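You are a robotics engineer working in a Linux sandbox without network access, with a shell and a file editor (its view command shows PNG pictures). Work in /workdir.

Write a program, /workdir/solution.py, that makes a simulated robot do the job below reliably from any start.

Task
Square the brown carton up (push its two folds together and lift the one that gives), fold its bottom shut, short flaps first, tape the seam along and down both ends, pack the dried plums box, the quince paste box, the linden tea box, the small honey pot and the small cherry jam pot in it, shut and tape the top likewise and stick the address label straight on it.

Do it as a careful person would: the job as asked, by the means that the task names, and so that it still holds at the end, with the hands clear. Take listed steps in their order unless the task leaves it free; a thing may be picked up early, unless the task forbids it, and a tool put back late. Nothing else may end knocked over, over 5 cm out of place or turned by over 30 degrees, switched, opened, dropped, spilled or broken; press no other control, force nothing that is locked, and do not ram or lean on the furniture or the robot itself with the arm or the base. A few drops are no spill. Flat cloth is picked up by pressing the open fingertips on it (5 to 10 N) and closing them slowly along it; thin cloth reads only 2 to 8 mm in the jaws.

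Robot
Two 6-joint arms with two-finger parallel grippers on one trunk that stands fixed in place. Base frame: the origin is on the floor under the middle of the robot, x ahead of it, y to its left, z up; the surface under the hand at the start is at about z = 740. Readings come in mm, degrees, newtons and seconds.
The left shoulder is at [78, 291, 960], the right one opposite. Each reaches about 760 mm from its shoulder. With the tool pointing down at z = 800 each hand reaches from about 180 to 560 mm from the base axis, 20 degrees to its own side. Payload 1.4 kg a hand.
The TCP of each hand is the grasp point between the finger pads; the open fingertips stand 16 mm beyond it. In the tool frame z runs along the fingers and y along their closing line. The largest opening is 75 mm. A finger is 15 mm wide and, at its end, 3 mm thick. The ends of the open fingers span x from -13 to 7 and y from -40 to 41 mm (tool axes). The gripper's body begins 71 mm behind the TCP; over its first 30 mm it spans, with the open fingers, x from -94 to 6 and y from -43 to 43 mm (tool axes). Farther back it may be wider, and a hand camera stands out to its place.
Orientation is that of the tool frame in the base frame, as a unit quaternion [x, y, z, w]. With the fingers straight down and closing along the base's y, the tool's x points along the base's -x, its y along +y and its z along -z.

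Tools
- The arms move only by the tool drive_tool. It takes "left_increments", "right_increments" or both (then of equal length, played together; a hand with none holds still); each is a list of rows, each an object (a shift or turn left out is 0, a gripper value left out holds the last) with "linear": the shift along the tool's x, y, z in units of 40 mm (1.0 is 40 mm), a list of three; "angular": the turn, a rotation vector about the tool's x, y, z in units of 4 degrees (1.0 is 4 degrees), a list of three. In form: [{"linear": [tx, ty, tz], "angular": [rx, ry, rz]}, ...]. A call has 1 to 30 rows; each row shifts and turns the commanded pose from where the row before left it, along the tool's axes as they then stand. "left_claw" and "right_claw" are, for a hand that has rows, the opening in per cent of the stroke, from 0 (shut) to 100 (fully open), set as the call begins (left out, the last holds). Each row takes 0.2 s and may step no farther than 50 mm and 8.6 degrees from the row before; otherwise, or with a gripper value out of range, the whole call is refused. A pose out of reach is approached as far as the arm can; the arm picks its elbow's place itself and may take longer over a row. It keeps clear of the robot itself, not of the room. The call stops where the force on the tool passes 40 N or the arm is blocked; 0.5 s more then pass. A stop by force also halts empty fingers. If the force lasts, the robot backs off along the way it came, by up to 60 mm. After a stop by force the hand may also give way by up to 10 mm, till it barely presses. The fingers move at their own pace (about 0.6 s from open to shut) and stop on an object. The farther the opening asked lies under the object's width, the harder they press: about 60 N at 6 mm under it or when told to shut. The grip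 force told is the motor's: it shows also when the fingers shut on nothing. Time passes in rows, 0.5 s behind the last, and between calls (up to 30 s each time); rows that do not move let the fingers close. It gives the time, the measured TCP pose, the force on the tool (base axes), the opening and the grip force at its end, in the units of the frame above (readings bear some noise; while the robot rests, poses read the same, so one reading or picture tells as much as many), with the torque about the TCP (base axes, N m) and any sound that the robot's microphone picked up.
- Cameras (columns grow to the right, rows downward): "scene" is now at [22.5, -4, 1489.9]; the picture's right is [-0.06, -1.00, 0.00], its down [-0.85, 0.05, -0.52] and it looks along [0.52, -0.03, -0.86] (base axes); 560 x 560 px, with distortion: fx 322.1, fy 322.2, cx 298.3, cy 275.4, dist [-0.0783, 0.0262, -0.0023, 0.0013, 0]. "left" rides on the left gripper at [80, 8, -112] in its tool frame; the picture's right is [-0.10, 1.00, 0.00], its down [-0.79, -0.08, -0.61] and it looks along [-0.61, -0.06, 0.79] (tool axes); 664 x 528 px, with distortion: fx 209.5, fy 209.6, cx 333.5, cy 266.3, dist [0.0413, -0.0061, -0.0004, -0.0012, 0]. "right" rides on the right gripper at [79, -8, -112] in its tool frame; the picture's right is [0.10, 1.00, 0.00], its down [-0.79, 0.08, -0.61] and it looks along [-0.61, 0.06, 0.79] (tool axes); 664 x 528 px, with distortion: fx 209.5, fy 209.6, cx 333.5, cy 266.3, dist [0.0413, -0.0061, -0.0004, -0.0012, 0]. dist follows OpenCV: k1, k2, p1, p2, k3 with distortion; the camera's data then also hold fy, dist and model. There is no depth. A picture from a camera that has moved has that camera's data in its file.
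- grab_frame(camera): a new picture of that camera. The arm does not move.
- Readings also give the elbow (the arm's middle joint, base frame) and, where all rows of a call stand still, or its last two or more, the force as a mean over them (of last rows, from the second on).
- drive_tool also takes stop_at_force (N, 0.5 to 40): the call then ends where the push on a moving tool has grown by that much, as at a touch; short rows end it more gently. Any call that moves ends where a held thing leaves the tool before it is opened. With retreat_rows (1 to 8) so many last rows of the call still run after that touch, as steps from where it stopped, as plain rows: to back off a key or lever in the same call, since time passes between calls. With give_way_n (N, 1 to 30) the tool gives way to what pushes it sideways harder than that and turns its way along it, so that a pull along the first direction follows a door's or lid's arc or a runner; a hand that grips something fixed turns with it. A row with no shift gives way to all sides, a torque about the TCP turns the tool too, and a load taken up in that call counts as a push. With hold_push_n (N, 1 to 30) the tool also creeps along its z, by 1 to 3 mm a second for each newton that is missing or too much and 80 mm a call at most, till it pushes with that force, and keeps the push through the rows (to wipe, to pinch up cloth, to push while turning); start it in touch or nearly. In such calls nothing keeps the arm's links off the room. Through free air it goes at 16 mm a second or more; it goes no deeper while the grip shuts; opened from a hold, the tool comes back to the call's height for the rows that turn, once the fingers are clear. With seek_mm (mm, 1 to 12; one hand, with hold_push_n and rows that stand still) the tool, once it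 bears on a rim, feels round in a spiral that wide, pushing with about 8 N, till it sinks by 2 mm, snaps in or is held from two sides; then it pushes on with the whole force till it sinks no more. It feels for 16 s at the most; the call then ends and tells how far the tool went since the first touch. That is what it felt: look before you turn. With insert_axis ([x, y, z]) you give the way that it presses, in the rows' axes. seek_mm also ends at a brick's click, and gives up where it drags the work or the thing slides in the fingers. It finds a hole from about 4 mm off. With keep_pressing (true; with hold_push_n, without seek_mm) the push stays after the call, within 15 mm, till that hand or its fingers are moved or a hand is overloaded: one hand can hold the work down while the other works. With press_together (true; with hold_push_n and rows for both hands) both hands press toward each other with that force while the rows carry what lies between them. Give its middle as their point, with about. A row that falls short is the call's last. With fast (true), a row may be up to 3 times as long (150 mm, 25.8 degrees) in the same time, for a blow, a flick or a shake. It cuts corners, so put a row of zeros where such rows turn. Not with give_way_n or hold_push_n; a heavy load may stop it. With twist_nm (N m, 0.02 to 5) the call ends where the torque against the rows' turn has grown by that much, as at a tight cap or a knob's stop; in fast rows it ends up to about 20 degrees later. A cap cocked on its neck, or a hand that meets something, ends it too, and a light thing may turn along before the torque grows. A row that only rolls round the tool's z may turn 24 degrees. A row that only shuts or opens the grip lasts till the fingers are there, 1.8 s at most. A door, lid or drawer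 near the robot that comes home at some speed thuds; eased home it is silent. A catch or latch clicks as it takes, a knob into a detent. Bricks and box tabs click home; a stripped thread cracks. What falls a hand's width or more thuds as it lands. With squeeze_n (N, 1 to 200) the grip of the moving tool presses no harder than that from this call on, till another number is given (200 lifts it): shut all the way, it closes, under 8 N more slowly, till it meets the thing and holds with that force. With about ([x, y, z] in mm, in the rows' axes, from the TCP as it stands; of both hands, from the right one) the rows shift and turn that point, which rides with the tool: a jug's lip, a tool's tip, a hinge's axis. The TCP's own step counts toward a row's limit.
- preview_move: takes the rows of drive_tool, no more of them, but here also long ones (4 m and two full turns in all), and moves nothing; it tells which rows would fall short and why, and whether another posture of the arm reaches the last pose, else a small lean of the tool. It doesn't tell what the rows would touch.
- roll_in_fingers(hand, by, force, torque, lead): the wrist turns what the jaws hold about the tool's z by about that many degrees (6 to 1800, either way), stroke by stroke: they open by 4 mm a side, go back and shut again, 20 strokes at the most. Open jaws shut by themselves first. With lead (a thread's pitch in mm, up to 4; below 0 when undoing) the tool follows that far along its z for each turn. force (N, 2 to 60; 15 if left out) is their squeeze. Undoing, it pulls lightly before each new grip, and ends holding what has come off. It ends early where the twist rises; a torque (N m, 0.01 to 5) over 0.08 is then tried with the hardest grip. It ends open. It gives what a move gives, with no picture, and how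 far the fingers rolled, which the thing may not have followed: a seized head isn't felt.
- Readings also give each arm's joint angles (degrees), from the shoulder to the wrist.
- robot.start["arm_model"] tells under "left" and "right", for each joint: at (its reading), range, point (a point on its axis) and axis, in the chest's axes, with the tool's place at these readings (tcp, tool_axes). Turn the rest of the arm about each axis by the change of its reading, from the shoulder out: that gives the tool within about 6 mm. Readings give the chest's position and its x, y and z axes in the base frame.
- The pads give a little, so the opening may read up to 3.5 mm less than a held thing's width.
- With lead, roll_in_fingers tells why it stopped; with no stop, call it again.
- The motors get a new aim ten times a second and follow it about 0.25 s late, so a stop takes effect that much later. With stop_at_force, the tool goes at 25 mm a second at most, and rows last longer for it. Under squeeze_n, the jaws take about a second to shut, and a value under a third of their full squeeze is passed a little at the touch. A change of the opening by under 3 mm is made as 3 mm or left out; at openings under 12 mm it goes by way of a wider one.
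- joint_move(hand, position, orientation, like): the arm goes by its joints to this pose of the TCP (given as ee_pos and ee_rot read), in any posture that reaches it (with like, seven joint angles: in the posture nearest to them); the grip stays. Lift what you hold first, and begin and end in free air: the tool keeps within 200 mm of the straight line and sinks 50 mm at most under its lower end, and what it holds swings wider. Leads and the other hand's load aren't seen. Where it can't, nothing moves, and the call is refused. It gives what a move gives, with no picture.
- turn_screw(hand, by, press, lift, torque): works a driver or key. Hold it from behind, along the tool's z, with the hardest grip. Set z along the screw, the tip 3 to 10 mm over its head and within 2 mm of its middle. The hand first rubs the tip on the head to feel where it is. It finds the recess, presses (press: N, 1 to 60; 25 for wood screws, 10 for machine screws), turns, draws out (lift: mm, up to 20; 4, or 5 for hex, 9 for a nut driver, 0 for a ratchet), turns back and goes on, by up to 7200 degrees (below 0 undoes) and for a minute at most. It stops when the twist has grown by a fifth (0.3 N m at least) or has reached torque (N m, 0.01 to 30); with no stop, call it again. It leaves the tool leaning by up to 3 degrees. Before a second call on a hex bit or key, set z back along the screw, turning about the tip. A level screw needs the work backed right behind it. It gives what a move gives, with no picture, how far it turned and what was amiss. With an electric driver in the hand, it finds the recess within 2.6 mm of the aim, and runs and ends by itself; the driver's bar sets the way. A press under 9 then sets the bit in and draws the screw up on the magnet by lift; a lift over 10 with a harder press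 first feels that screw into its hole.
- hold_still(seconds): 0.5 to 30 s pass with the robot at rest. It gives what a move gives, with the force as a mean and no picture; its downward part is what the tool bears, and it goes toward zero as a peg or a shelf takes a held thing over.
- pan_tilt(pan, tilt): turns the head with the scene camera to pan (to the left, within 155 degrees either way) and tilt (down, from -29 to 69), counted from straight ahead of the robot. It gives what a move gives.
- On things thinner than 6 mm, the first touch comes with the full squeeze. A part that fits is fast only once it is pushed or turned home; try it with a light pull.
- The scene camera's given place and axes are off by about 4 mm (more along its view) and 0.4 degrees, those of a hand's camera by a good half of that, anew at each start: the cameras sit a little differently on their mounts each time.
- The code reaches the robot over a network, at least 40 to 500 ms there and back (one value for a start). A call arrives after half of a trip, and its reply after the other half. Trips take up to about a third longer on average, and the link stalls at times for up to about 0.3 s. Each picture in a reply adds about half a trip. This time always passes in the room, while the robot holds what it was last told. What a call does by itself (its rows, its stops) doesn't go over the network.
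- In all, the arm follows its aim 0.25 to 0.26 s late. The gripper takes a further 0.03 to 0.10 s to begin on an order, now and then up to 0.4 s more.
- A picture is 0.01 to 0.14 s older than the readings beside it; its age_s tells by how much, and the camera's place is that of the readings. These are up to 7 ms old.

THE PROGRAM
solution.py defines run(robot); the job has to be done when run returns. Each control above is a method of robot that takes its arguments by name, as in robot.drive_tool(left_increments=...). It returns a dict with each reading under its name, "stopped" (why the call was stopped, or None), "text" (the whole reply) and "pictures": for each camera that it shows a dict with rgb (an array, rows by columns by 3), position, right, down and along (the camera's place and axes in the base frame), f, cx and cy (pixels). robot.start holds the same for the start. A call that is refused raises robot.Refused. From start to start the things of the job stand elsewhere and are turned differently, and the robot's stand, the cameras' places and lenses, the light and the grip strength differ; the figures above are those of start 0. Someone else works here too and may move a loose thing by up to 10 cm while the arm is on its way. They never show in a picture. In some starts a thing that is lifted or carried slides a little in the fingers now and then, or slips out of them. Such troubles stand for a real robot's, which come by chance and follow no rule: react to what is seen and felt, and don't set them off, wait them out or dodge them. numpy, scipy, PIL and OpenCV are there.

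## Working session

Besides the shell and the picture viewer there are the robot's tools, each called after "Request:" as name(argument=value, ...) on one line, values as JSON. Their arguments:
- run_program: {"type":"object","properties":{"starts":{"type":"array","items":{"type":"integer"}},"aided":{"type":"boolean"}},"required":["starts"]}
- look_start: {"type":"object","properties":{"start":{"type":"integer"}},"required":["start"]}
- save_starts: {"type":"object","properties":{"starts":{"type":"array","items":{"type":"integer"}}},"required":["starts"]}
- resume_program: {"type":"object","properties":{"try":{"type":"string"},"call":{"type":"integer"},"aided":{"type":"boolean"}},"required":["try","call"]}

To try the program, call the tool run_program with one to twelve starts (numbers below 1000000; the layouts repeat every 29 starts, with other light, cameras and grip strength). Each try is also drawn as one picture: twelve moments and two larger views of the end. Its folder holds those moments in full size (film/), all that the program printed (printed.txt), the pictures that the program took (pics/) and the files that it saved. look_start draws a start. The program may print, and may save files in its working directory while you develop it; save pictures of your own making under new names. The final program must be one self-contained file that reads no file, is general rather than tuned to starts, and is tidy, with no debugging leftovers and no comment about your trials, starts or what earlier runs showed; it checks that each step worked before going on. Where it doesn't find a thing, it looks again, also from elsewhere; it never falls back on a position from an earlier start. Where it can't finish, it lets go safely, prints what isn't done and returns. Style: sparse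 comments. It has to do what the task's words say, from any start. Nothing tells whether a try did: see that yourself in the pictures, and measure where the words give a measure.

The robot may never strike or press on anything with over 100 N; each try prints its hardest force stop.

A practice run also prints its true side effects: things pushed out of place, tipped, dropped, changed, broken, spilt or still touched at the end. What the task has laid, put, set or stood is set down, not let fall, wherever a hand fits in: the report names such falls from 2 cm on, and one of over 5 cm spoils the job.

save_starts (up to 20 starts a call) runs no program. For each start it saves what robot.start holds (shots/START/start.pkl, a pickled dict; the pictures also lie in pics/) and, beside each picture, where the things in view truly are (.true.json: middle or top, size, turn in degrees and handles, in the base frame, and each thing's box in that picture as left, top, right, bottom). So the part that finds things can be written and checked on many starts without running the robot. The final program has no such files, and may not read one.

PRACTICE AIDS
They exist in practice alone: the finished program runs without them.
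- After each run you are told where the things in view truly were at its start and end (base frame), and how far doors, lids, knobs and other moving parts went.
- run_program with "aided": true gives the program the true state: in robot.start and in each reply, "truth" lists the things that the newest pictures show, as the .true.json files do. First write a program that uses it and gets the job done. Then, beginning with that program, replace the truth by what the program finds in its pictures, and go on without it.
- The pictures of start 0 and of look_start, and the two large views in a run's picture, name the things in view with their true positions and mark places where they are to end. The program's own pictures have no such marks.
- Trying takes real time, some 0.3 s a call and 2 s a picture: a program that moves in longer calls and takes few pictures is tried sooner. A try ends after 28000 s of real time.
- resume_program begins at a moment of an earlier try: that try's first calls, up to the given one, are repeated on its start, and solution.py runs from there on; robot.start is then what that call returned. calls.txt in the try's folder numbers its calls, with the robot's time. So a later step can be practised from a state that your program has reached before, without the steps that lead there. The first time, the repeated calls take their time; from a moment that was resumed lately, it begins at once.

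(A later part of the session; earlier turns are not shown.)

```bash
cd /workdir; cat src/h_folding.py
```

```text
from g_hands import *


# ---------------------------------------------------------------- squaring, standing up and folding

HANGING = 68      # how steeply the carton hangs from a flap
CREASE_TIME = 10      # seconds that a crease is held so that it sets
STROKE = np.array([0, 30, 60, 90, 115, 135])
LONG_FOLD, LONG_REST = 76, 43


def stopping(base, tilt, angle, out=0., up=0.):
    """The left hand at the fold that stays on the table."""
    place = xyz(0, 113 + out, up + np.interp(angle, [60, 115], [-2, 0]))
    return base @ tip_at(place, turn(X, -np.interp(angle, [60, 120], [30, 58])) @ DOWN @ turn(Y, tilt), xyz(np.sign(tilt) * -5, 0, 15))


def lifting(base, angle, out=0., up=0.):
    """The right hand at the fold that gives."""
    axes = turn(X, np.interp(angle, [30, 90], [6, -18])) @ turn(Y, -np.interp(angle, [10, 70], [0, 20])) @ DOWN
    place = xyz(0, -110 - out, 6 + up) + turn(X, -angle) @ -Y * 150
    return base @ tip_at(place, axes, xyz(0, 6, np.interp(angle, [2, 60], [3, 5])))


def overfolding(base, angle, out=0.):
    """The right hand on the short wall, pushing the carton past square so that it springs back to square."""
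    place = np.array([0, -110, 2]) + turn(X, -angle) @ [0, -128, -2 - out]
    return base @ tip_at(place, turn(X, np.interp(angle, [90, 110, 150], [18, 35, 25])) @ turn(Y, -20) @ DOWN, Z * 15)


def squeezing(base, angle):
    """The right hand's force, along the diagonal so that the carton does not tip."""
    diagonal = 220 * Y - turn(X, -angle) @ -Y * 150
    size = np.interp(angle, [8, 17, 30, 45, 60, 90], [22, 15, 8.5, 5.5, 4.2, 3.2]) / np.linalg.norm(diagonal, axis=-1)
    return (diagonal * size[..., None] + xyz(0, 0, -np.interp(angle, [20, 60, 90], [0, 1.2, 6]))) @ base[:3, :3].T


def raising(base, goal, share):
    """The upper bottom flap's frame as the carton is swung up (share 0 to 1), set on an edge and tipped upright at goal (1 to 2)."""
    tilt, bend = np.interp(share, [0, 1, 2], [0, HANGING, 90]), np.interp(share, [0, .35, 1, 2], [22, 11, 9, -10])
    start, end = spot(base), spot(goal) - [0, 0, 90]
    end[2] = start[2] + wrap(end[2] - start[2])
    edge = np.array([HALF[2] + FLAP, 0, -OUTSIDE[1]])
    end[:2] += level(end[2])[:2] * (-(turn(Y, HANGING) @ edge)[0] - OUTSIDE[1])
    x, y, yaw = np.moveaxis(start + np.multiply.outer(np.minimum(share, 1), end - start), -1, 0)
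    tipping = (turn(Y, np.minimum(tilt, HANGING)) @ edge)[..., 0]
    lift = np.interp(share, [0, .3, .8, 1, 2], [0, 14, 14, -2, 0])
    return stand(x, y, yaw) @ frame(xyz(tipping, 0, lift), turn(Y, tilt)) @ frame([-HALF[2], 0, HALF[1]] - edge, turn(Y, bend))


def raising_pinches():
    along, slant, flip, hinge = ways((-20, 0, 20), range(-40, 41, 10), (0, 180), (26, 34, 42))
    return frame(xyz(-hinge, along, 0), turn(Z, slant) @ pointing(X, -Z) @ turn(Z, flip)), np.abs(slant) * .08 + np.abs(along) * .03 + hinge * .15


def bars(place, yaws, tilt=0):
    """The closed hand's slanted edge laid level about a place, with its tip toward one of the yaws."""
    sway, yaw = ways(range(-40, 41, 5), yaws)
    axes = turn(Y, 12 * np.abs(np.sin(np.radians(sway))) - tilt) @ turn(X, sway) @ turn(Y, -37.5) @ DOWN @ turn(Z, 180)
    return frame(place, turn(Z, yaw)) @ tip_at(X * 54, axes, [-8, 0, 14])


class Folder(Hands):
    creased = False

    def plan_squaring(self, base):
        angles, tilts = (2, 30, 60, 90), np.array([0, -12, -24, 12])
        left = [(stopping(base, tilts, *key), []) for key in ((2, 6, 40), (2,), (128,), (110, 12, 4), (110, 22, 45))]
        right = [(lifting(base, 2, 12, 40), [])] + [(lifting(base, a), []) for a in angles] + [(overfolding(base, a), []) for a in (90, 128)]
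        room, way = self.pick(self.left, left, np.abs(tilts) * .3)
        room = min(room, self.pick(self.right, right)[0])
        return min(room, self.plan_raising(base, base @ stand(-20, 0, 90, 0), [0, .5])[0] + 2) if room > 0 else room, tilts[way]

    def lay_out(self):
        """Slides the flat carton to where both hands can work on it, and gives the left hand's tilt there."""
        leeway = self.gauge(FLAT_FOOT, ['carton'], 70)
        for least in 8, 5, 3, 2, 2, -999:
            flat, (room, tilt) = self.base @ inverse(LOWER_WALL), self.plan_squaring(self.base)
            fit = min(room, leeway(spot(flat))[0] + 20) - 99 * (abs(spot(flat)[2]) > 20)
            if fit >= least or self.opening > 50 or self.opening > 8 and room > 1:
                break
            better, goal = self.site(leeway, *around([450, -70, 0], (150, 150, 12)), lambda pose: self.plan_squaring(pose @ LOWER_WALL)[0])
            if better < max(fit + 2, 0):
                break
            pairs = [[(x, y, 0), (-x, -y, 0)] for x, y in ((0, 150), (85, 125), (-85, 125), (105, 70), (-105, 70), (105, 0))]
            places, above = self.way(self.gauge(FLAT_FOOT, ['carton'], 110), flat, goal), 25 + 150 * np.sin(np.radians(self.opening))
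            self.base = self.drag([self.left, self.right], places, TABLE + 9, pairs, pull=2.5, above=above) @ LOWER_WALL
            self.see_tube()
        enough(room, 'square the carton up')
        return tilt

    def square_up(self):
        self.see_tube()
        if self.opening > 84:
            return True
        tilt = self.lay_out()
        base, start, left, right, down = self.base, self.opening, self.left, self.right, -Z * 4
        stop, lift = partial(stopping, base, tilt), partial(lifting, base)

        def both(angles, poses, forces, share=1.):
            self.push((left, stop(angles), down - forces * [share, share, 0]), (right, poses, forces), most=30, rest=0)

        for arm, place, out, up in (left, stop, 6, 9), (right, lift, 12, 2):
            self.grip(arm, 0)
            self.come(arm, place(start, out, 40))
            self.slide(arm, place(start, out, up), mm=8)
            self.settle(arm, times=2)
        self.push((left, stop(start, 6, np.array([6, 3, 1, 0, 0, 0])), np.outer([0, 0, 0, .4, .7, 1], down)))
        closing = np.linspace(1, 0, 6)[1:]
        self.push((left, stop(start, closing * 6), down), (right, lift(start, closing * 12)))
        angles = np.full(10, start)
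        both(angles, lift(angles), np.outer(np.linspace(.1, 1, 10), squeezing(base, start)))
        angles = np.r_[3:11, 11:31:1.5, 32:91:2]
        angles = angles[angles >= start]
        both(angles, lift(angles), squeezing(base, angles))
        poses = line(right.goal, overfolding(base, 90), 5, 4)
        both(np.full(len(poses), 90), poses, np.tile(base[:3, 1] * 3.3, (len(poses), 1)))
        angles = np.arange(92, 129, 2)
        forces = (turn(X, -angles) @ xyz(0, np.interp(angles, [92, 128], [0, 2.5]), np.interp(angles, [90, 175], [3.3, 5.5]))[..., None])[..., 0]
        both(angles, overfolding(base, angles), forces @ base[:3, :3].T, .7)
        self.wait(CREASE_TIME)
        self.opening, angles = 92, np.arange(126, 79, -3)
        self.push((left, stop(np.maximum(angles, 110), np.linspace(0, 12, len(angles)), 4)), (right, overfolding(base, angles, 3)))
        self.blocks['carton'] = tube(base, self.opening)
        self.push(*[(arm, line(arm.goal, frame(base[:3, 1] * out + Z * 40) @ arm.goal)) for arm, out in ((left, 10), (right, -30))])

    def plan_raising(self, base, goal, shares=(0, .35, .7, 1, 2)):
        grips, cost = raising_pinches()
        stages = [(raising(base, goal, share) @ grips, []) for share in shares]
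        lying = [(pose, half + [8, 0, 0]) for pose, half in tube(base, 90)]
        stages = [(back(stages[0][0], mm), lying) for mm in (75, 0)] + stages[1:] + [(back(stages[-1][0], 60), [])]
        options = [(*self.pick(arm, stages, cost, width=70), arm) for arm in (self.right, self.left)]
        room, way, arm = max(options, key=lambda option: option[0])
        return room, arm, grips[way]

    def stand_up(self):
        if self.box is not None:
            try:
                self.see_box()
                return True
            except Trouble:
                self.box = None
        self.see_tube()
        if self.opening < 78:
            return self.square_up() and False
        base = self.base @ frame(-Y * HALF[1] * 2 * np.cos(np.radians(self.opening)))
        room, goal = self.site(self.gauge(FOOT, ['carton'], 0), *around([400, -70, 98]), lambda pose: self.plan_raising(base, pose)[0])
        enough(room, 'stand the carton up')
        _, arm, grip = self.plan_raising(base, goal)
        first = raising(base, goal, 0) @ grip
        self.reach(arm, lifted(first, -1), 74, 75)
        self.push((arm, line(arm.goal, first, 1)[:3]), **{arm.side + '_claw': 0})
        if not 1.2 < self.grip(arm, 0) < 7:
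            raise Trouble('the fingers have missed the flap')
        self.push((arm, raising(base, goal, np.r_[np.linspace(0, 1, 20)[1:], np.linspace(1, 2, 12)]) @ grip))
        self.note(lifted(goal, ON_FLAPS - TABLE))
        self.release(arm, 60, 60)

    def swing(self, arm, flap, grip, first, last):
        """Turns a pinched flap, pressing the carton on the table meanwhile."""
        faces = flap_frame(self.box, flap, np.linspace(first, last, int(abs(last - first) / 3) + 2)[1:])
        poses = faces @ grip
        self.push((arm, poses, wrench(poses, faces[:, :3, 3], -Z * 8, faces[:, :3, 0] * 250 * np.sign(last - first))), rest=0)

    def unwind(self, arm, flap, grip, first, last):
        """Back to where the flap will rest, so that it does not throw the carton when it is let go."""
        self.push((arm, flap_frame(self.box, flap, np.linspace(first, last, 8)) @ grip))
        self.release(arm, PINCH_WIDTH, 50)

    def bend_out(self, flap):
        """A long flap that leans in would catch the short ones."""
        def plan(box):
            keys, grips = [(box, angle) for angle in (self.angles[flap], -24, -8)], pinches(self.angles)
            return max([(*self.plan_pinch(arm, flap, keys, grips, np.abs(grips[:, 0, 3]) * .03, 8), arm) for arm in self.arms.values()], key=lambda p: p[0])

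        grip, arm = self.ready(plan, [400, -50, 95])
        self.pinch(arm, flap_frame(self.box, flap, self.angles[flap]) @ grip)
        self.swing(arm, flap, grip, self.angles[flap], -24)
        self.angles[flap] = -7
        self.unwind(arm, flap, grip, -24, -8)
        self.see_box()

    def plan_short(self, box):
        plans = []
        for arm, flap in zip(self.arms.values(), SHORT_FLAPS):
            keys = [(apply(flap_frame(box, flap, angle), [0, 4, 55] if angle else [0, 26, 70]),
                     [*panels(box, {**self.angles, **dict.fromkeys(SHORT_FLAPS, angle)}), screen(box[:3, 3], box[:3, 0])]) for angle in STROKE]
            plans.append(self.stroke(arm, keys))
            if plans[-1][0] < 0:
                break
        return min(room for room, _ in plans) + 3, [axes for _, axes in plans]

    def fold_short(self):
        """Both short flaps at once and well past flat, as they spring back."""
        self.see_box()
        if min(self.angles[flap] for flap in SHORT_FLAPS) > 55:
            return True
        for flap in LONG_FLAPS:
            if self.seen[flap] + flap[1] * 1.5 > (-3 if self.setbacks else 2.5):
                self.bend_out(flap)
        axes, = self.ready(self.plan_short, [400, -50, 95])
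        box, deepest = self.box, 135 if self.box[2, 3] == ON_FLAPS else 128

        def both(angles, out, force):
            for arm, flap, own in zip(self.arms.values(), SHORT_FLAPS, axes):
                faces = flap_frame(box, flap, np.array(angles, float))
                places = (faces @ frame(xyz(0, 4 + out, 55)))[..., :3, 3]
                yield arm, tip_at(places, blend(own, STROKE, angles)), -faces[:, :3, 1] * np.reshape(force, (-1, 1))

        first = min(0, *self.angles.values())
        for arm, poses, _ in both([first], 30, 0):
            self.grip(arm, 0)
            self.come(arm, poses[0])
        self.push(*both([first] * 5, np.linspace(24, 0, 5), 0))
        self.note(box, dict.fromkeys(SHORT_FLAPS, 78))
        for angles in np.r_[first:60:3], np.r_[60:deepest:3, [deepest] * 4]:
            self.push(*both(angles, 0, np.interp(angles, [0, 45, deepest - 1, deepest], [.5, 2, 2, 5])), rest=0)
            if max(np.linalg.norm(gap(arm.pose, arm.goal)[:3]) for arm in self.arms.values()) > 42:
                raise Trouble('the short flaps are caught')
        self.push(*both(np.linspace(deepest, 50, 16), 5, 0))
        self.push(*[(arm, line(arm.goal, frame(Z * 50 + box[:3, 0] * SIGN[arm.side] * 30) @ arm.goal)) for arm in self.arms.values()])

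    def plan_long(self, box, flap):
        """The left hand turns the flap by its end; while the other long flap is still up, the right holds the short ones down."""
        grips, flat = end_pinches(), dict.fromkeys(SHORT_FLAPS, 88)
        keys = [(box, angle) for angle in (self.angles[flap], 36, LONG_FOLD, LONG_REST)]
        room, grip = self.plan_pinch(self.left, flap, keys, grips, (grips[:, 2, 3] < 50) * 2., 8, flat)
        if room < 0 or max(self.angles[other] for other in LONG_FLAPS) > 22:
            return room, grip, None
        holds = box @ bars([8, -16 * flap[1], 45], (-10, 0, 10), 8)
        near = [*panels(box, {**self.angles, flap: 30})[6:], *self.balls_at(self.left, flap_frame(box, flap, np.array([0, 36])) @ grip, width=3)]
        spare, hold = self.pick(self.right, [(holds, near), (lifted(holds, 45), near), (frame(Z * 100 - box[:3, 0] * 25) @ holds, near)], excuse=0, press=5)
        return min(room, spare + 2), grip, holds[hold]

    def fold_long(self, flap, wish):
        self.see_box()
        if self.angles[flap] > 22:
            return True
        grip, bar = self.ready(lambda box: self.plan_long(box, flap), wish)
        box, left, right, start = self.box, self.left, self.right, self.angles[flap]
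        self.pinch(left, flap_frame(box, flap, start) @ grip)
        if bar is not None:
            above, heights = frame(Z * 100 - box[:3, 0] * 25) @ bar, np.arange(40, -1, -4)
            self.grip(right, 0)
            self.come(right, above)
            self.slide(right, lifted(bar, 45))
            self.settle(right)
            self.push((right, lifted(bar, heights), np.outer(np.interp(heights, [0, 35], [5, 0]), -Z)))
        self.angles[flap], self.creased = LONG_REST - 6, False
        self.swing(left, flap, grip, start, 36)
        if bar is not None:
            self.slide(right, lifted(bar, 45), above)
            self.park(right)
        self.swing(left, flap, grip, 36, LONG_FOLD)
        self.seen.update(dict.fromkeys(SHORT_FLAPS, 86))
        self.note(box, dict.fromkeys(SHORT_FLAPS, 86))
        self.unwind(left, flap, grip, LONG_FOLD, LONG_REST)

    def crease(self):
        """Presses both long flaps flat once, so that they come to rest close enough for the fingers to span them."""
        holds = np.concatenate([self.box @ bars([x, 0, OUTSIDE[2]], (-100, -90, -80, 80, 90, 100)) for x in (0, -30, 30)])
        stages = [(lifted(holds, 90), []), (holds, moved(self.box, [cuboid(-OUTSIDE, OUTSIDE - Z * 14)]))]
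        room, way, arm = max([(*self.pick(arm, stages, np.arange(len(holds)) * 2 / len(holds), excuse=0, press=12), arm) for arm in self.arms.values()], key=lambda p: p[0])
        self.creased = True
        if room > 2:
            heights = np.arange(80, -1, -4)
            poses, middles = lifted(holds[way], heights), apply(holds[way], [-51, 0, -19]) + np.outer(heights, Z)
            self.grip(arm, 0)
            self.come(arm, lifted(holds[way], 90))
            self.note(self.box, dict.fromkeys(LONG_FLAPS, 48))
            self.push((arm, poses, wrench(poses, middles, np.outer(np.interp(heights, [0, 50, 70], [15, 10, 0]), -Z))), rest=0)
            self.push((arm, poses[::-1], wrench(poses, middles, np.outer(np.interp(heights, [0, 30], [12, 0]), -Z))[::-1]))
```

```bash
cd /workdir; cat src/i_taping.py
```

```text
from h_folding import *


# ---------------------------------------------------------------- taping and turning over

ROLLER, ROLLER_RADIUS, HUB = np.array([206., -33, 29]), 12, drum(100, 26, 36.5, 53, 54)
TOP_START = ROLLER_RADIUS * np.pi / 2      # distances along the roller's way, from the first edge
TOP_END = TOP_START + 2 * OUTSIDE[0]
LAST_WALL, TAIL = TOP_END + TOP_START, 47
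CORNER_WIDTH, TURNING_HEIGHT, SQUEEZE = 62, TABLE + 198, 10


def tape_way(distance):
    """The roller's axis and the way that it presses, in the carton's frame."""
    normal = turn(Y, np.interp(distance, [0, TOP_START, TOP_END, LAST_WALL], [0, 90, 90, 180])) @ X
    along = np.interp(distance, [TOP_START, TOP_END], [-OUTSIDE[0], OUTSIDE[0]])
    return xyz(along, 0, OUTSIDE[2] + np.minimum(distance, 0) - np.maximum(distance - LAST_WALL, 0)) - normal * ROLLER_RADIUS, normal


def gun_at(box, distance, tilt, out=0.):
    axis, normal = tape_way(distance)
    return box @ tip_at(axis - normal * np.expand_dims(out, -1), np.c_[-Z, -X, Y] @ turn(Z, -tilt), ROLLER)


def roofs():
    """The open fingers astride the seam."""
    along, lean, flip = ways((60, 48, 72, 82), (28, 20, 34), (180, 0))
    return tip_at(xyz(along, 0, OUTSIDE[2]), turn(Y, lean) @ DOWN @ turn(Z, flip)), np.abs(along - 60) * .15 + (lean > 28) * 3 + (flip == 0) * 8


def roofing(box, hold, heights):
    return frame(np.multiply.outer(heights, Z + box[:3, 0] * .22)) @ hold


def cornering(corner, way, share, out=0.):
    """The open fingers astride an upright edge; the hand dips toward the table before the carton is turned and after."""
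    yaw, skew, flip, before, after = way
    inward = unit([-corner[0], -corner[1], 0])
    axes = turn(Z, yaw) @ pointing(inward, np.cross(Z, inward)) @ turn(Z, skew)
    middle = (OUTSIDE - np.abs(axes[..., 1]) * CORNER_WIDTH / 2) * [*corner, 0]
    return tip_at(middle, axes @ turn(Y, before * (1 - share) - after * share) @ turn(Z, flip), xyz(-1, 0, 14 + out))


def tumbling(box, goal, share, height):
    """The carton on its way to goal, turned over about a diagonal."""
    start, diagonal = spot(box), OUTSIDE * [1, -1, 0]
    step = spot(goal) - start - [0, 0, 2 * heading(diagonal)]
    step[2] = wrap(step[2], 180)
    return stand(*np.moveaxis(start + np.multiply.outer(share, step), -1, 0), height) @ frame(axes=turn(diagonal, 180 * np.asarray(share)))


class Taper(Folder):
    taped = False

    def gun_site(self, needs, ignore=()):
        """A place for the gun, out of the carton's way."""
        gun, places = self.gun, ways(range(170, 640, 15), range(-670, -300, 15), range(-180, 180, 10)).T
        corners = np.vstack([apply(pose, HULL * half) for pose, half in gun.body])
        inmost = (stand(*places.T)[:, 1] @ np.c_[corners, np.ones(len(corners))].T).max(1)
        middles = (stand(*places.T) @ np.r_[gun.middle, 1])[:, :2]
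        crowding = sum(np.linalg.norm(middles - thing.pose[:2, 3], axis=1) < 150 for thing in self.goods if thing.name in ignore)
        return self.free_site(gun, places, np.interp(inmost, [-480, -400, -200], [0, 60, 660]) + crowding * 15, needs, ignore)

    def carry_gun(self, goal):
        """To the goal, or to a place on the way if no one grasp will do for both."""
        gun, (tools, cost) = self.gun, grasps(self.gun)
        room, way = self.plan_taking(gun, [gun.pose, goal], tools, cost)
        grasp = tools[way] if room > 1 else self.choose_grasp(gun, tools, cost)
        if room <= 1:
            room, way = self.plan_taking(gun, goal, tools, cost)
            enough(room, 'set the tape gun down')
            goal = self.gun_site([grasp, tools[way]])
        self.take_up(gun, grasp)
        self.put_down(self.right, goal)

    def plan_taping(self, box):
        first, last = ways((5, 10, 15), (-62, -56, -68))
        keys = ((-TAIL, first, 24), (-TAIL, first, 0), (TOP_START / 2, first, 8), (125, first, 0), (190, (first + last) / 2, 0),
                (TOP_END - 9, last, 0), (LAST_WALL, last, 4), (LAST_WALL + TAIL, last, 0), (LAST_WALL + TAIL, last, 28))
        poses, held = [gun_at(box, *key) @ TAPING_GRASP for key in keys], dict(thing=self.gun, grasp=TAPING_GRASP, width=22)
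        room, way = self.pick(self.right, [(pose, solid(box)) for pose in poses], np.abs(first - 5) * .1 + np.abs(last + 62) * .4, **held)
        taking = self.balls_at(self.right, back(self.gun.set_aside @ TAPING_GRASP, np.array([0, STAND_OFF])), width=56)
        room = min(room, box_distance(taking, *solid(box, 65)[0]).min() - 3)
        if room < 0:
            return room, None, None, None
        right = self.balls_at(self.right, np.array(poses)[:, way], **held)
        holds, cost = roofs()
        stages = [(roofing(box, box @ holds, 72), []), (box @ holds, [*solid(box), right[1], right[3]])]
        spare, roof = self.pick(self.left, stages, cost, width=75, press=20)
        axes = ATTITUDES[ATTITUDES[:, 2, 2] < -.45]
        rests = np.concatenate([tip_at(apply(box, [along, -52, OUTSIDE[2]]), axes) for along in (10, -40, 55, 92)])
        stages = [(lifted(rests, 25), [right[5]]), (rests, [*solid(box), *right[5:8]])]
        more, rest = self.pick(self.left, stages, rests[:, 2, 2] * 4 + 4, press=12)
        return min(room, spare, more), (first[way], last[way]), box @ holds[roof], rests[rest]

    def inspect_gun(self):
        """Measures with the hand's camera how the gun sits in the fingers."""
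        def seat(values):
            return nudge(frame(TAPING_GRASP[:3, 3]), values) @ frame(-TAPING_GRASP[:3, 3])

        with self.right.as_if(load=NO_LOAD):
            view, gun = self.look('right'), self.right.pose @ inverse(TAPING_GRASP)
        fits = [fit([view], lambda v: moved(gun @ seat(v), HUB), [x, 0, 0, 0, pitch, 0], [6, 1.5, 3, 1.5, 6, 1.5], 'red', (24, 16, 10, 6, 4, 3), step=3)
                for x, pitch in ((0, 0), (12, 0), (0, 10), (0, -10))]
        values, share = next((found for found in fits if found[1] > .6), fits[0])
        if share > .6:
            self.right.hold(self.gun, inverse(seat(values)) @ TAPING_GRASP)
        if share <= .6 or (np.abs(values) > [18, 5, 10, 5, 10, 5]).any():
            raise Trouble('the tape gun has slipped in the fingers')

    def roller(self, box):
        return apply(inverse(box) @ self.right.pose @ inverse(self.right.grasp), ROLLER)

    def felt(self, box, distance, flex):
        """The carton's frame by where the pressed roller rests."""
        axis, normal = tape_way(distance)
        return box @ frame(normal * ((self.roller(box) - axis) @ normal - flex))

    def roll(self, box, distances, tilts, forces, outs=0., step=3):
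        """A few rows at a time, steering the roller back to its way."""
        arm, (distances, tilts, forces, outs) = self.right, np.broadcast_arrays(np.atleast_1d(distances), tilts, forces, outs)
        (axes, normals), poses = tape_way(distances), gun_at(box, distances, tilts, outs) @ arm.grasp
        ways = normals @ box[:3, :3].T
        loads = wrench(poses, apply(box, axes), ways * forces[:, None])
        for first in range(0, len(poses), step):
            last = min(first + step, len(poses)) - 1
            self.push((arm, poses[first:last + 1], loads[first:last + 1]), rest=0)
            arm.correct(apply(inverse(arm.grasp), ROLLER), ways[last] if forces[last] else None)
            if (self.roller(box) - axes[last]) @ normals[last] > 14:
                raise Trouble('the roller has left the carton')

    def round_edge(self, box, first, last, tilt):
        """Through the air, as a pressed roller would shoot over the edge."""
        self.roll(box, first, tilt, [1.5, 0], [0, 2], step=2)
        self.roll(box, np.linspace(first, last, 10)[1:], tilt, 0, [4, 6, 6, 6, 6, 6, 5, 4, 3])
        self.roll(box, last, tilt, [0, 0, 1, 2.5, 4], [3, 1, 0, 0, 0], step=1)

    def lay_tape(self, tilts, roof, rest):
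        """One strip up a wall, along the seam and down the other wall; whether each stretch was heard to run off unbroken."""
        def stretch(*way, **options):
            before = len(self.sounds)
            self.roll(box, *way, **options)
            heard.append('rip' in self.sounds[before:])

        box, left, right, (first, last), heard = self.box, self.left, self.right, tilts, []
        self.grip(left, 75)
        self.come(left, roofing(box, roof, 72))
        heights = np.arange(70, -1, -5)
        self.push((left, roofing(box, roof, heights), np.outer(np.interp(heights, [0, 45, 55], [20, 4, 0]), -Z)))
        if not -24 < gap(roof, left.pose)[2] < 12:
            raise Trouble('the flaps do not go down')
        self.note(box, dict.fromkeys(FLAPS, 90))
        self.seen.update(dict.fromkeys(SHORT_FLAPS, 90))
        self.come(right, gun_at(box, -TAIL, first, 24) @ right.grasp)
        self.inspect_gun()
        self.slide(right, gun_at(box, -TAIL, first, 14) @ right.grasp, mm=6)
        self.settle(right)
        self.roll(box, -TAIL, first, [0, 0, 0, 1, 2.5, 4, 4, 4], [9, 4, 0, 0, 0, 0, 0, 0], step=2)
        box, self.sounds = self.felt(box, -TAIL, 3), []
        stretch(np.linspace(3 - TAIL, -10, 12), first, 4)
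        self.round_edge(box, -10, TOP_START + 11, first)
        stretch(np.arange(TOP_START + 16, 125, 5), first, 6, step=4)
        self.lean_on(left, 16, 0)
        self.slide(left, lifted(left.goal, 40))
        self.park(left)
        distances = np.linspace(125, TOP_END - 9, 24)
        stretch(distances, np.interp(distances, [130, TOP_END - 9], tilts), 6, step=4)
        self.roll(box, TOP_END - 9, last, [3, 1], step=2)
        box = self.felt(box, TOP_END - 9, 1)
        self.grip(left, 0)
        self.come(left, lifted(rest, 25))
        self.slide(left, rest, mm=5)
        self.lean_on(left, 0, 12)
        self.round_edge(box, TOP_END - 9, LAST_WALL + 15, last)
        stretch(np.linspace(LAST_WALL + 18, LAST_WALL + TAIL, 10), last, 4, step=2)
        whole = all(heard) and 'snap' not in self.sounds
        self.roll(box, LAST_WALL + TAIL, last, [3, 2, 1, 0], step=2)
        self.roll(box, LAST_WALL + TAIL, last, 0, np.arange(4, 30, 5))
        self.lean_on(left, 12, 0)
        self.slide(left, lifted(rest, 40))
        self.park(left)
        return whole

    def tape_up(self, wish):
        gun = self.gun
        self.see_box()
        cover = self.tape_cover()
        self.sealed = cover > .4
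        if self.taped and cover > .9:
            return True
        if not self.sealed:
            self.note(self.box, {flap: min(self.angles[flap], 52) for flap in LONG_FLAPS})
        plan = self.ready(self.plan_taping, wish)
        if not self.creased:
            return self.crease()
        self.see(gun)
        if self.plan_taking(gun, gun.pose, TAPING_GRASP)[0] < 1:
            gun.set_aside = self.gun_site([self.choose_grasp(gun, *grasps(gun)), TAPING_GRASP])
            return self.carry_gun(gun.set_aside)
        self.take_up(gun, TAPING_GRASP)
        self.inspect_gun()
        self.taped = self.lay_tape(*plan)
        self.put_down(self.right, gun.set_aside)

    def plan_turning(self, box, goal):
        turns = ways((-20, -10, 0, 10, 20), (-20, -10, 0, 10, 20), (0, 180), (0, 10, 20, 30, 40), (10, 20, 30, 40))
        cost = np.abs(turns[:2]).sum(0) * .15 + turns[3:].sum(0) * .03
        keys = [(0, ON_FLAPS, 45), (0, ON_FLAPS, 0), *[(share, TURNING_HEIGHT, 0) for share in np.linspace(0, 1, 7)], (1, ON_FLAPS, 0), (1, ON_BOTTOM, 0), (1, ON_BOTTOM, 45)]
        room, picked = ROOMY, []
        for arm, corner in (self.left, (1, -1)), (self.right, (-1, 1)):
            stages = [(pose @ cornering(corner, turns, share, out), moved(pose, [cuboid(-OUTSIDE - Z * FLAP, OUTSIDE)]))
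                      for share, height, out in keys for pose in [tumbling(box, goal, share, height)]]
            spare, way = self.pick(arm, stages, cost, excuse=24, width=CORNER_WIDTH)
            room = min(room, spare)
            picked.append((arm, corner, turns[:, way]))
            if room < 0:
                break
        return room, picked

    def turn_over(self):
        """Between the open fingers of both hands, which hold two opposite edges."""
        self.see_box()
        if not self.sealed:
            return True
        ahead = [15, 0, 62]
        room, goal = self.site(self.gauge(FOOT, ['carton'], 10), *around([420, -15, 68], (90, 150, 30)),
                               lambda pose: self.plan_turning(stand(*spot(pose) + ahead, ON_FLAPS), pose)[0])
        enough(room, 'turn the carton over')
        picked, = self.ready(lambda box: self.plan_turning(box, goal), spot(goal) + ahead, (90, 90, 24))
        box = self.box

        def both(shares, heights, outs, forces):
            shares, heights, outs, forces = np.broadcast_arrays(np.atleast_1d(shares), heights, outs, forces)
            poses = tumbling(box, goal, shares, heights)
            self.push(*[(arm, poses @ cornering(corner, way, shares, outs), poses[:, :3, :3] @ unit(OUTSIDE * [*corner, 0]) * -forces[:, None])
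                        for arm, corner, way in picked], regardless=True)
            apart, meant = (np.linalg.norm(gap(*pair)[:3]) for pair in ((self.left.pose, self.right.pose), (self.left.goal, self.right.goal)))
            if apart < meant - 22:
                raise Trouble('the carton has slipped from the hands')

        for arm, corner, way in picked:
            self.grip(arm, CORNER_WIDTH)
            self.come(arm, box @ cornering(corner, way, 0, 45))
        both(0, ON_FLAPS, np.linspace(38, 0, 7), 0)
        both(0, ON_FLAPS, 0, np.linspace(0, SQUEEZE, 5)[1:])
        both(0, np.linspace(ON_FLAPS, TURNING_HEIGHT, 9)[1:], 0, SQUEEZE)
        both(np.linspace(0, .5, 19)[1:], TURNING_HEIGHT, 0, SQUEEZE)
        self.sealed, self.taped, self.seen = False, False, dict.fromkeys(FLAPS, 0.)
        self.note(lifted(goal, ON_BOTTOM - TABLE), self.seen)
        both(np.linspace(.5, 1, 19)[1:], TURNING_HEIGHT, 0, SQUEEZE)
        both(1, np.linspace(TURNING_HEIGHT, ON_BOTTOM - 3, 16)[1:], 0, SQUEEZE)
        both(1, ON_BOTTOM, 0, np.linspace(SQUEEZE, 0, 5)[1:])
        both(1, ON_BOTTOM, np.linspace(5, 45, 6), 0)
```

```bash
cd /workdir; cat src/j_job.py; tail -32 src/g_hands.py
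```

```text
from i_taping import *


# ---------------------------------------------------------------- the job

# in the carton: the fingertips' x and y, what the thing rests on, the hand's lean to the side, how far the thing reaches past the tips
SLOTS = {'dried plums box': (-28, -36, 0, -20, 22), 'linden tea box': (-28, 24, 0, 5, 20), 'honey pot': (30, -33, 0, -20, 0),
         'cherry jam pot': (30, 24, 0, 5, 0), 'quince paste box': (-26, 20, 43, 2, -20)}
PACKING_LEAN, PACKING_DEPTH, FLOOR = 12, 14, 7 - OUTSIDE[2]
LABEL_HALF, LABEL_FREE = 57, 97
DABS = xyz([12, 0, -11, -22, -33, -43, -50, -50, -50, 22, 32, 42, 50, 50, 50], [0, 24, -24, 0, 24, -24, -26, 0, 26, -24, 24, 0, 26, 0, -26], 0)


def packing_grasps(thing):
    grasp = tip_at([-SLOTS[thing.name][4], 0, thing.size[2] - PACKING_DEPTH], turn(Y, -PACKING_LEAN) @ DOWN)
    return frame(axes=turn(Z, np.arange(0, 360, 15 if thing.round else 180))) @ grasp


def lowering(box, thing, lean, sway, share):
    """The tool on its way from above the flaps (share 0) down to the thing's slot (1)."""
    x, y, bed, side, _ = SLOTS[thing.name]
    below = thing.size[2] - PACKING_DEPTH
    bottom = FLOOR + bed + 1 + below * np.cos(np.radians(side)) + thing.size[1] / 2 * np.sin(np.radians(abs(side)))
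    top, entry = HALF[2] + FLAP + below + 24, max(40, bottom + 25)
    place = [np.interp(share, [0, .6, .85, 1], values) for values in ([x * .6, x, x, x], [y * .3, y * .7, y, y], [top, entry, bottom + 18, bottom])]
    late = np.minimum(share / .6, 1)
    return box @ tip_at(xyz(*place), turn(X, sway + (side - sway) * late) @ turn(Z, 180 * (x < 0)) @ turn(Y, (lean - PACKING_LEAN) * late - lean) @ DOWN)


def laying(site, height, out=0):
    """The label's frame at the fingertips. Its far end meets the carton first and stays there while the hand comes down."""
    reach = np.sqrt(LABEL_FREE ** 2 - np.minimum(height, 66) ** 2) if not out else LABEL_FREE + out
    return site @ frame(xyz(LABEL_HALF - reach, 0, height), turn(Y, 32))


class Job(Taper):
    def __init__(self, robot):
        super().__init__(robot)
        self.packed, self.label_pinch, self.label_site, self.dabbed = set(), None, None, False

    def reserve_gun_park(self):
        gun, movable = self.gun, [thing.name for thing in self.goods if thing.round] + ['carton']
        gun.set_aside = self.gun_site([self.choose_grasp(gun, *grasps(gun)), TAPING_GRASP], movable)
        self.reserved = moved(gun.set_aside, [(pose, half + 18) for pose, half in gun.body])
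        return True

    def set_aside(self, thing, only_if_free=False):
        """Moves one of the goods out of the way, or nearer, if need be."""
        self.see(thing)
        arm, here = self.arm_for(thing), spot(thing.pose)
        side, lane = SIGN[arm.side], LANE[arm.side]
        if thing.set_aside is not None and np.linalg.norm(gap(thing.set_aside, thing.pose)[:2]) < 25:
            return True
        clear = self.gauge(thing.body, list(self.blocks), 99, self.reserved)(here)[0] > 0
        if clear and side * here[1] > lane - 20 and self.plan_taking(thing, thing.pose, packing_grasps(thing))[0] > 7:
            return True
        if self.plan_taking(thing, thing.pose, *grasps(thing))[0] < (7 if only_if_free else 5) and (only_if_free or self.coax(thing)):
            return only_if_free
        grasp = self.choose_grasp(thing, *grasps(thing))
        places = ways(range(200, 640, 15), np.arange(200, 660, 15) * side, range(0, 360, 30)).T
        cost = np.clip(lane + 30 - side * places[:, 1], 0, None) * 2 + np.linalg.norm(places[:, :2] - here[:2], axis=1) * .1
        cost += np.clip(np.linalg.norm(places[:, :2] - arm.points[0, :2], axis=1) - 440, 0, None)
        thing.set_aside = self.free_site(thing, places, cost, [grasp, packing_grasps(thing)])
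        self.take_up(thing, grasp)
        self.put_down(arm, thing.set_aside)

    def move_gun(self, home=False):
        goal = self.gun.origins[0] if home else self.gun.set_aside
        self.see(self.gun)
        if (np.abs(gap(self.gun.pose, goal)[[0, 1, 5]]) < [20, 20, 10]).all():
            self.reserved = []
            return True
        self.carry_gun(goal)

    def plan_packing(self, box, thing):
        lean, sway = ways((12, 20, 28, 36), (0, -10, -20, -30))
        stages = [(lowering(box, thing, lean, sway, share), panels(box, self.angles)) for share in (0, .2, .4, .6, 1)]
        room, way = self.pick(self.arm_for(thing), stages, lean * .1 + np.abs(sway - SLOTS[thing.name][3]) * .1, width=thing.size[1] + 4)
        return room + 3, lean[way], sway[way]

    def pack(self, thing):
        self.see_box()
        if thing.name in self.packed:
            if self.find(self.look(), thing) is None:
                return True
            self.packed.remove(thing.name)
        arm = self.arm_for(thing)
        lean, sway = self.ready(lambda box: self.plan_packing(box, thing), [390, 0, 90])
        self.see(thing)
        grips = packing_grasps(thing)
        if self.plan_taking(thing, thing.pose, grips)[0] < 2:
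            thing.set_aside = None
            return self.set_aside(thing) and False
        self.take_up(thing, self.choose_grasp(thing, grips))
        path = lowering(self.box, thing, lean, sway, np.linspace(0, 1, 21))
        self.come(arm, path[0])
        self.check_held(arm)
        self.push((arm, path[:18]))
        self.settle(arm, times=2)
        self.push((arm, path[18:]))
        self.packed.add(thing.name)
        self.grip(arm, arm.width + 9, squeeze_n=200)
        arm.hold(None)
        self.slide(arm, back(path[-1], 18), *path[12::-2])

    def plan_dabs(self, box, site, poses=()):
        """The right hand presses the label's middle while the left is at these poses, then the rest."""
        (axes, cost), left = pressing((0, 12, 24, 36)), [self.balls_at(self.left, pose, width=10)[0] for pose in poses]
        stages = [(tip_at(apply(site, DABS[0] + Z * 30), axes), left[:1]), (tip_at(apply(site, DABS[0]), axes), left + solid(box))]
        room, way = self.pick(self.right, stages + [(tip_at(point, axes), solid(box)) for point in apply(site, DABS[[6, 8, 12, 14]])], cost, press=7)
        return room, tip_at(apply(site, DABS), axes[way])

    def plan_label(self, box, pinch):
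        """Along the seam, on the far flap if there is room."""
        sites = box @ frame(xyz(0, [-33, 33], OUTSIDE[2]), turn(Z, 180))
        poses = np.array([laying(sites, height, out) @ pinch for height, out in ((100, 0), (66, 0), (6, 0), (10, 30), (46, 60))])
        room, side = self.pick(self.left, [(pose, solid(box)) for pose in poses], np.array([0, 14]), excuse=20, width=10)
        spare, dabs = self.plan_dabs(box, sites[side], poses[2:, side]) if room >= 0 else (room, None)
        return min(room, spare, (ROOMY, 5)[side]), sites[side], dabs

    def take_label(self):
        """By the edge that overhangs the feeder, once the carton stands ready for it."""
        label, left = self.label, self.left
        self.see(label)
        dip, slant, flip = ways((25, 33, 41), (0, -15, 15, -30, 30), (0, 180))
        pinches = tip_at(np.zeros(3), turn(Z, slant) @ pointing(X, Z) @ turn(Z, flip))
        grips = frame(xyz(13 - LABEL_HALF - 7 * np.abs(np.sin(np.radians(slant))), 0, 75), turn(Y, dip)) @ pinches
        lifting = frame([[-5, 0, 20], [-10, 0, 50], [-20, 0, 110]])
        stages = [(label.pose @ shift @ grips, moved(label.pose, label.body[:1])) for shift in (frame(-X * 35), np.eye(4), *lifting[1:])]
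        room, way = self.pick(left, stages, (dip - 25) * .3 + np.abs(slant) * .15, [label.name], excuse=20, width=24)
        enough(room, 'take the label')
        self.reserved = moved(self.gun.origins[0], [(pose, half + 25) for pose, half in self.gun.body])
        self.ready(lambda box: self.plan_label(box, pinches[way]), [450, -60, 120], (150, 180, 48))
        self.see(label)
        pose = label.pose
        self.grip(left, 24)
        self.come(left, pose @ frame(-X * 35) @ grips[way])
        self.confirm(left, label)
        self.slide(left, pose @ frame(-X * 20) @ grips[way], pose @ grips[way], mm=5)
        self.settle(left)
        self.grip(left, 0)
        self.label_pinch = pinches[way]
        self.slide(left, *pose @ lifting @ grips[way], mm=4)

    def inspect_label(self, pinch):
        """The tool's pose on the label, which may have slid in the fingers."""
        def model(values):
            near = held @ stand(*values[:3], 0) @ frame(axes=turn(X, values[3]) @ turn(Y, values[4] * .5))
            far = near @ frame(X * 50, turn(Y, values[4] * .8))
            return [block(part @ frame(X * 25), [50, 76, .4]) for part in (near, far)]

        held = self.left.pose @ inverse(pinch)
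        outlooks = self.outlooks(self.right, apply(held, X * 50), 200, 320, (10, 10, 0))
        if not len(outlooks):
            return pinch
        eyes = apply(inverse(held), (self.right.forward(outlooks) @ self.right.lens)[:, :3, 3]) - X * 50
        self.travel(self.right, outlooks[(eyes @ [.3, 0, 1] / np.linalg.norm(eyes, axis=1)).argmax()])
        view = self.look('right')
        fits = [fit([view], model, [0, 0, yaw, 0, 12], [6, 6, 8, 2, 4], 'white', (16, 10, 6, 4, 3), step=4) for yaw in (0, 12, -12)]
        values, share = max(fits, key=lambda found: found[1])
        if share < .3:
            self.label_pinch = None
            raise Trouble('the label is not in the hand')
        return inverse(stand(*values[:3], 0)) @ pinch if share > .6 and (np.abs(values[:3]) > [6, 5, 2]).any() else pinch

    def lay_label(self):
        """Leaves the right hand on the label's middle, and gives its poses for the rest."""
        left, right = self.left, self.right
        if self.label_pinch is None:
            self.take_label()
        room, site, dabs = self.plan_label(self.box, self.label_pinch)
        enough(room, 'lay the label')
        left.load = np.array([[x, 0, 70, 32.] for x in (-16, 14)])
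        self.come(left, laying(site, 100) @ self.label_pinch)
        pinch = self.inspect_label(self.label_pinch)
        left.hold(None)
        self.slide(left, *laying(site, np.arange(100, 65, -6)) @ pinch)
        self.settle(left)
        self.label_site, left.asked = inverse(self.box) @ site, 10
        self.push((left, laying(site, np.arange(62, 5, -4)) @ pinch))
        self.touch_label(dabs[0])
        self.lean_on(right, 0, 8)
        self.grip(left, 10)
        self.slide(left, laying(site, 10, 30) @ pinch, mm=3)
        self.slide(left, laying(site, 46, 60) @ pinch)
        self.park(left)
        self.lean_on(right, 8, 0)
        return dabs[1:]

    def touch_label(self, pose):
        self.grip(self.right, 0)
        self.come(self.right, lifted(pose, 30))
        self.slide(self.right, pose, mm=4)

    def find_label(self):
        site = self.box @ self.label_site
        values, share = fit([self.look()], lambda v: [block(site @ stand(*v, 0), [114, 76, .4])], np.zeros(3), [12, 12, 8], 'white', (10, 6, 4, 3, 2), step=4)
        if share < .5 or abs(values[2]) > 5:
            raise Trouble('the label does not lie straight on the carton')
        return site @ stand(*values, 0)

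    def stick_label(self):
        self.see_box()
        if self.label_site is None:
            dabs = self.lay_label()
        else:
            site = self.find_label()
            if self.dabbed:
                return True
            _, dabs = self.plan_dabs(self.box, site)
            self.touch_label(dabs[0])
        for dab in dabs:
            way = route([self.right.goal, lifted(self.right.goal, 16), lifted(dab, 16)], 8) + list(lifted(dab, [12, 8, 4, 0, 0, 0, 0, 0, 0]))
            self.push((self.right, way, np.outer(np.r_[np.zeros(len(way) - 5), 4, 7, 7, 3, 0], -Z)), rest=0)
        self.dabbed = True
        self.slide(self.right, lifted(dabs[-1], 35))

    def empty(self, arm, elsewhere):
        thing = arm.thing
        if thing:
            self.check_held(arm)
            places = ways(range(200, 640, 15), np.arange(100, 660, 15) * SIGN[arm.side], range(0, 360, 30)).T
            self.put_down(arm, self.free_site(thing, places, np.abs(np.abs(places[:, 1]) - 400), [arm.grasp]) if elsewhere else thing.origins[-1])
        elif np.abs(arm.aim - PARKED).max() > 3:
            self.release(arm, min(75, arm.width + 25) if arm.width > arm.asked + 1.2 else arm.asked, 50)

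    def let_go(self):
        """Puts down what is held and gets both hands clear."""
        arms, mishaps = sorted(self.arms.values(), key=lambda arm: arm.thing is not None), (Trouble, self.robot.Refused)
        for arm in arms:
            arm.bias = np.zeros(6)
        with suppress(*mishaps):
            self.drive({arm: [arm.aim] for arm in arms}, {arm: [np.zeros(6)] for arm in arms})
        for arm in arms:
            for elsewhere in False, True, True:
                with suppress(*mishaps):
                    self.empty(arm, elsewhere)
                    break
            with suppress(*mishaps):
                self.park(arm)

    def attempt(self, step, *details):
        """Each step first looks whether it is done, so it is repeated till it says so."""
        reason, self.setbacks = 'it does not come out right', 0
        for _ in range(11):
            try:
                if step(*details):
                    return
            except (Trouble, self.robot.Refused) as trouble:
                reason, self.setbacks = trouble, self.setbacks + 1
                self.let_go()
                if self.left.thing or self.right.thing:
                    break
        raise Trouble(reason)

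    def steps(self):
        def closing(end):
            yield 'fold the short flaps of the ' + end, self.fold_short
            yield 'fold a long flap of the ' + end, self.fold_long, (0, 1), [470, -115, 98]
            yield 'fold the other long flap of the ' + end, self.fold_long, (0, -1), [490, -135, 132]
            yield 'tape the ' + end, self.tape_up, [490, -135, 132]

        yield 'find the things', self.survey
        yield 'find a place for the tape gun', self.reserve_gun_park
        for only_if_free, thing in itertools.product((True, False), sorted(self.goods, key=lambda thing: thing.pose[0, 3])):
            yield 'move the %s out of the way' % thing.name, self.set_aside, thing, only_if_free
        yield 'move the tape gun out of the way', self.move_gun
        yield 'square the carton up', self.square_up
        yield 'stand the carton up', self.stand_up
        yield from closing('bottom')
        yield 'turn the carton over', self.turn_over
        for thing in self.goods:
            yield 'pack the ' + thing.name, self.pack, thing
        yield from closing('top')
        yield 'stick the label on', self.stick_label
        yield 'put the tape gun back', self.move_gun, True


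def run(robot):
    job = Job(robot)
    for name, *step in job.steps():
        try:
            job.attempt(*step)
        except Trouble as trouble:
            print('Not done: %s, and what follows (%s).' % (name, trouble))
            return
    print('Done.')
            best = max(best, (room + share * 4, arm, flap_frame(boxes, flap, self.angles[flap]) @ grip, boxes[-1]), key=lambda b: b[0])
            if room >= GOOD - 2:
                break
        room, arm, path, box = best
        enough(room - 4, 'move the carton')
        self.pinch(arm, path[0])
        self.push((arm, [*lifted(path, 2), path[-1]]))
        self.note(box)
        self.settle(arm, times=2)
        self.release(arm, PINCH_WIDTH, 50)

    def ready(self, plan, wish, reach=(150, 180, 30)):
        """Moves the standing carton till the plan has room, and gives the plan's details."""
        height, leeway = self.box[2, 3] - TABLE, self.gauge(FOOT, ['carton'], 15, self.reserved)
        for least in 9, 5, 3, 3, -99:
            room, *details = plan(self.box)
            fit = min(room, leeway(spot(self.box))[0] + 12)
            if fit >= least:
                break
            better, goal = self.site(leeway, *around(wish, reach), lambda pose: plan(lifted(pose, height))[0])
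            if better < max(fit + 2, 0):
                break
            places = self.way(self.gauge(FOOT, ['carton'], 30), self.box, goal)
            if self.sealed:
                pairs = [[(x, y, 0), (-x, -y, 0)] for x, y in ((90, 0), (85, 45), (85, -45))]
                body = [cuboid(-OUTSIDE - Z * OUTSIDE, OUTSIDE * [1, 1, 0])]
                self.note(lifted(self.drag([self.left, self.right], places, self.box[2, 3] + OUTSIDE[2], pairs, body), height))
            else:
                self.carry(places)
            self.see_box()
        enough(room, 'work on the carton')
        return details
```

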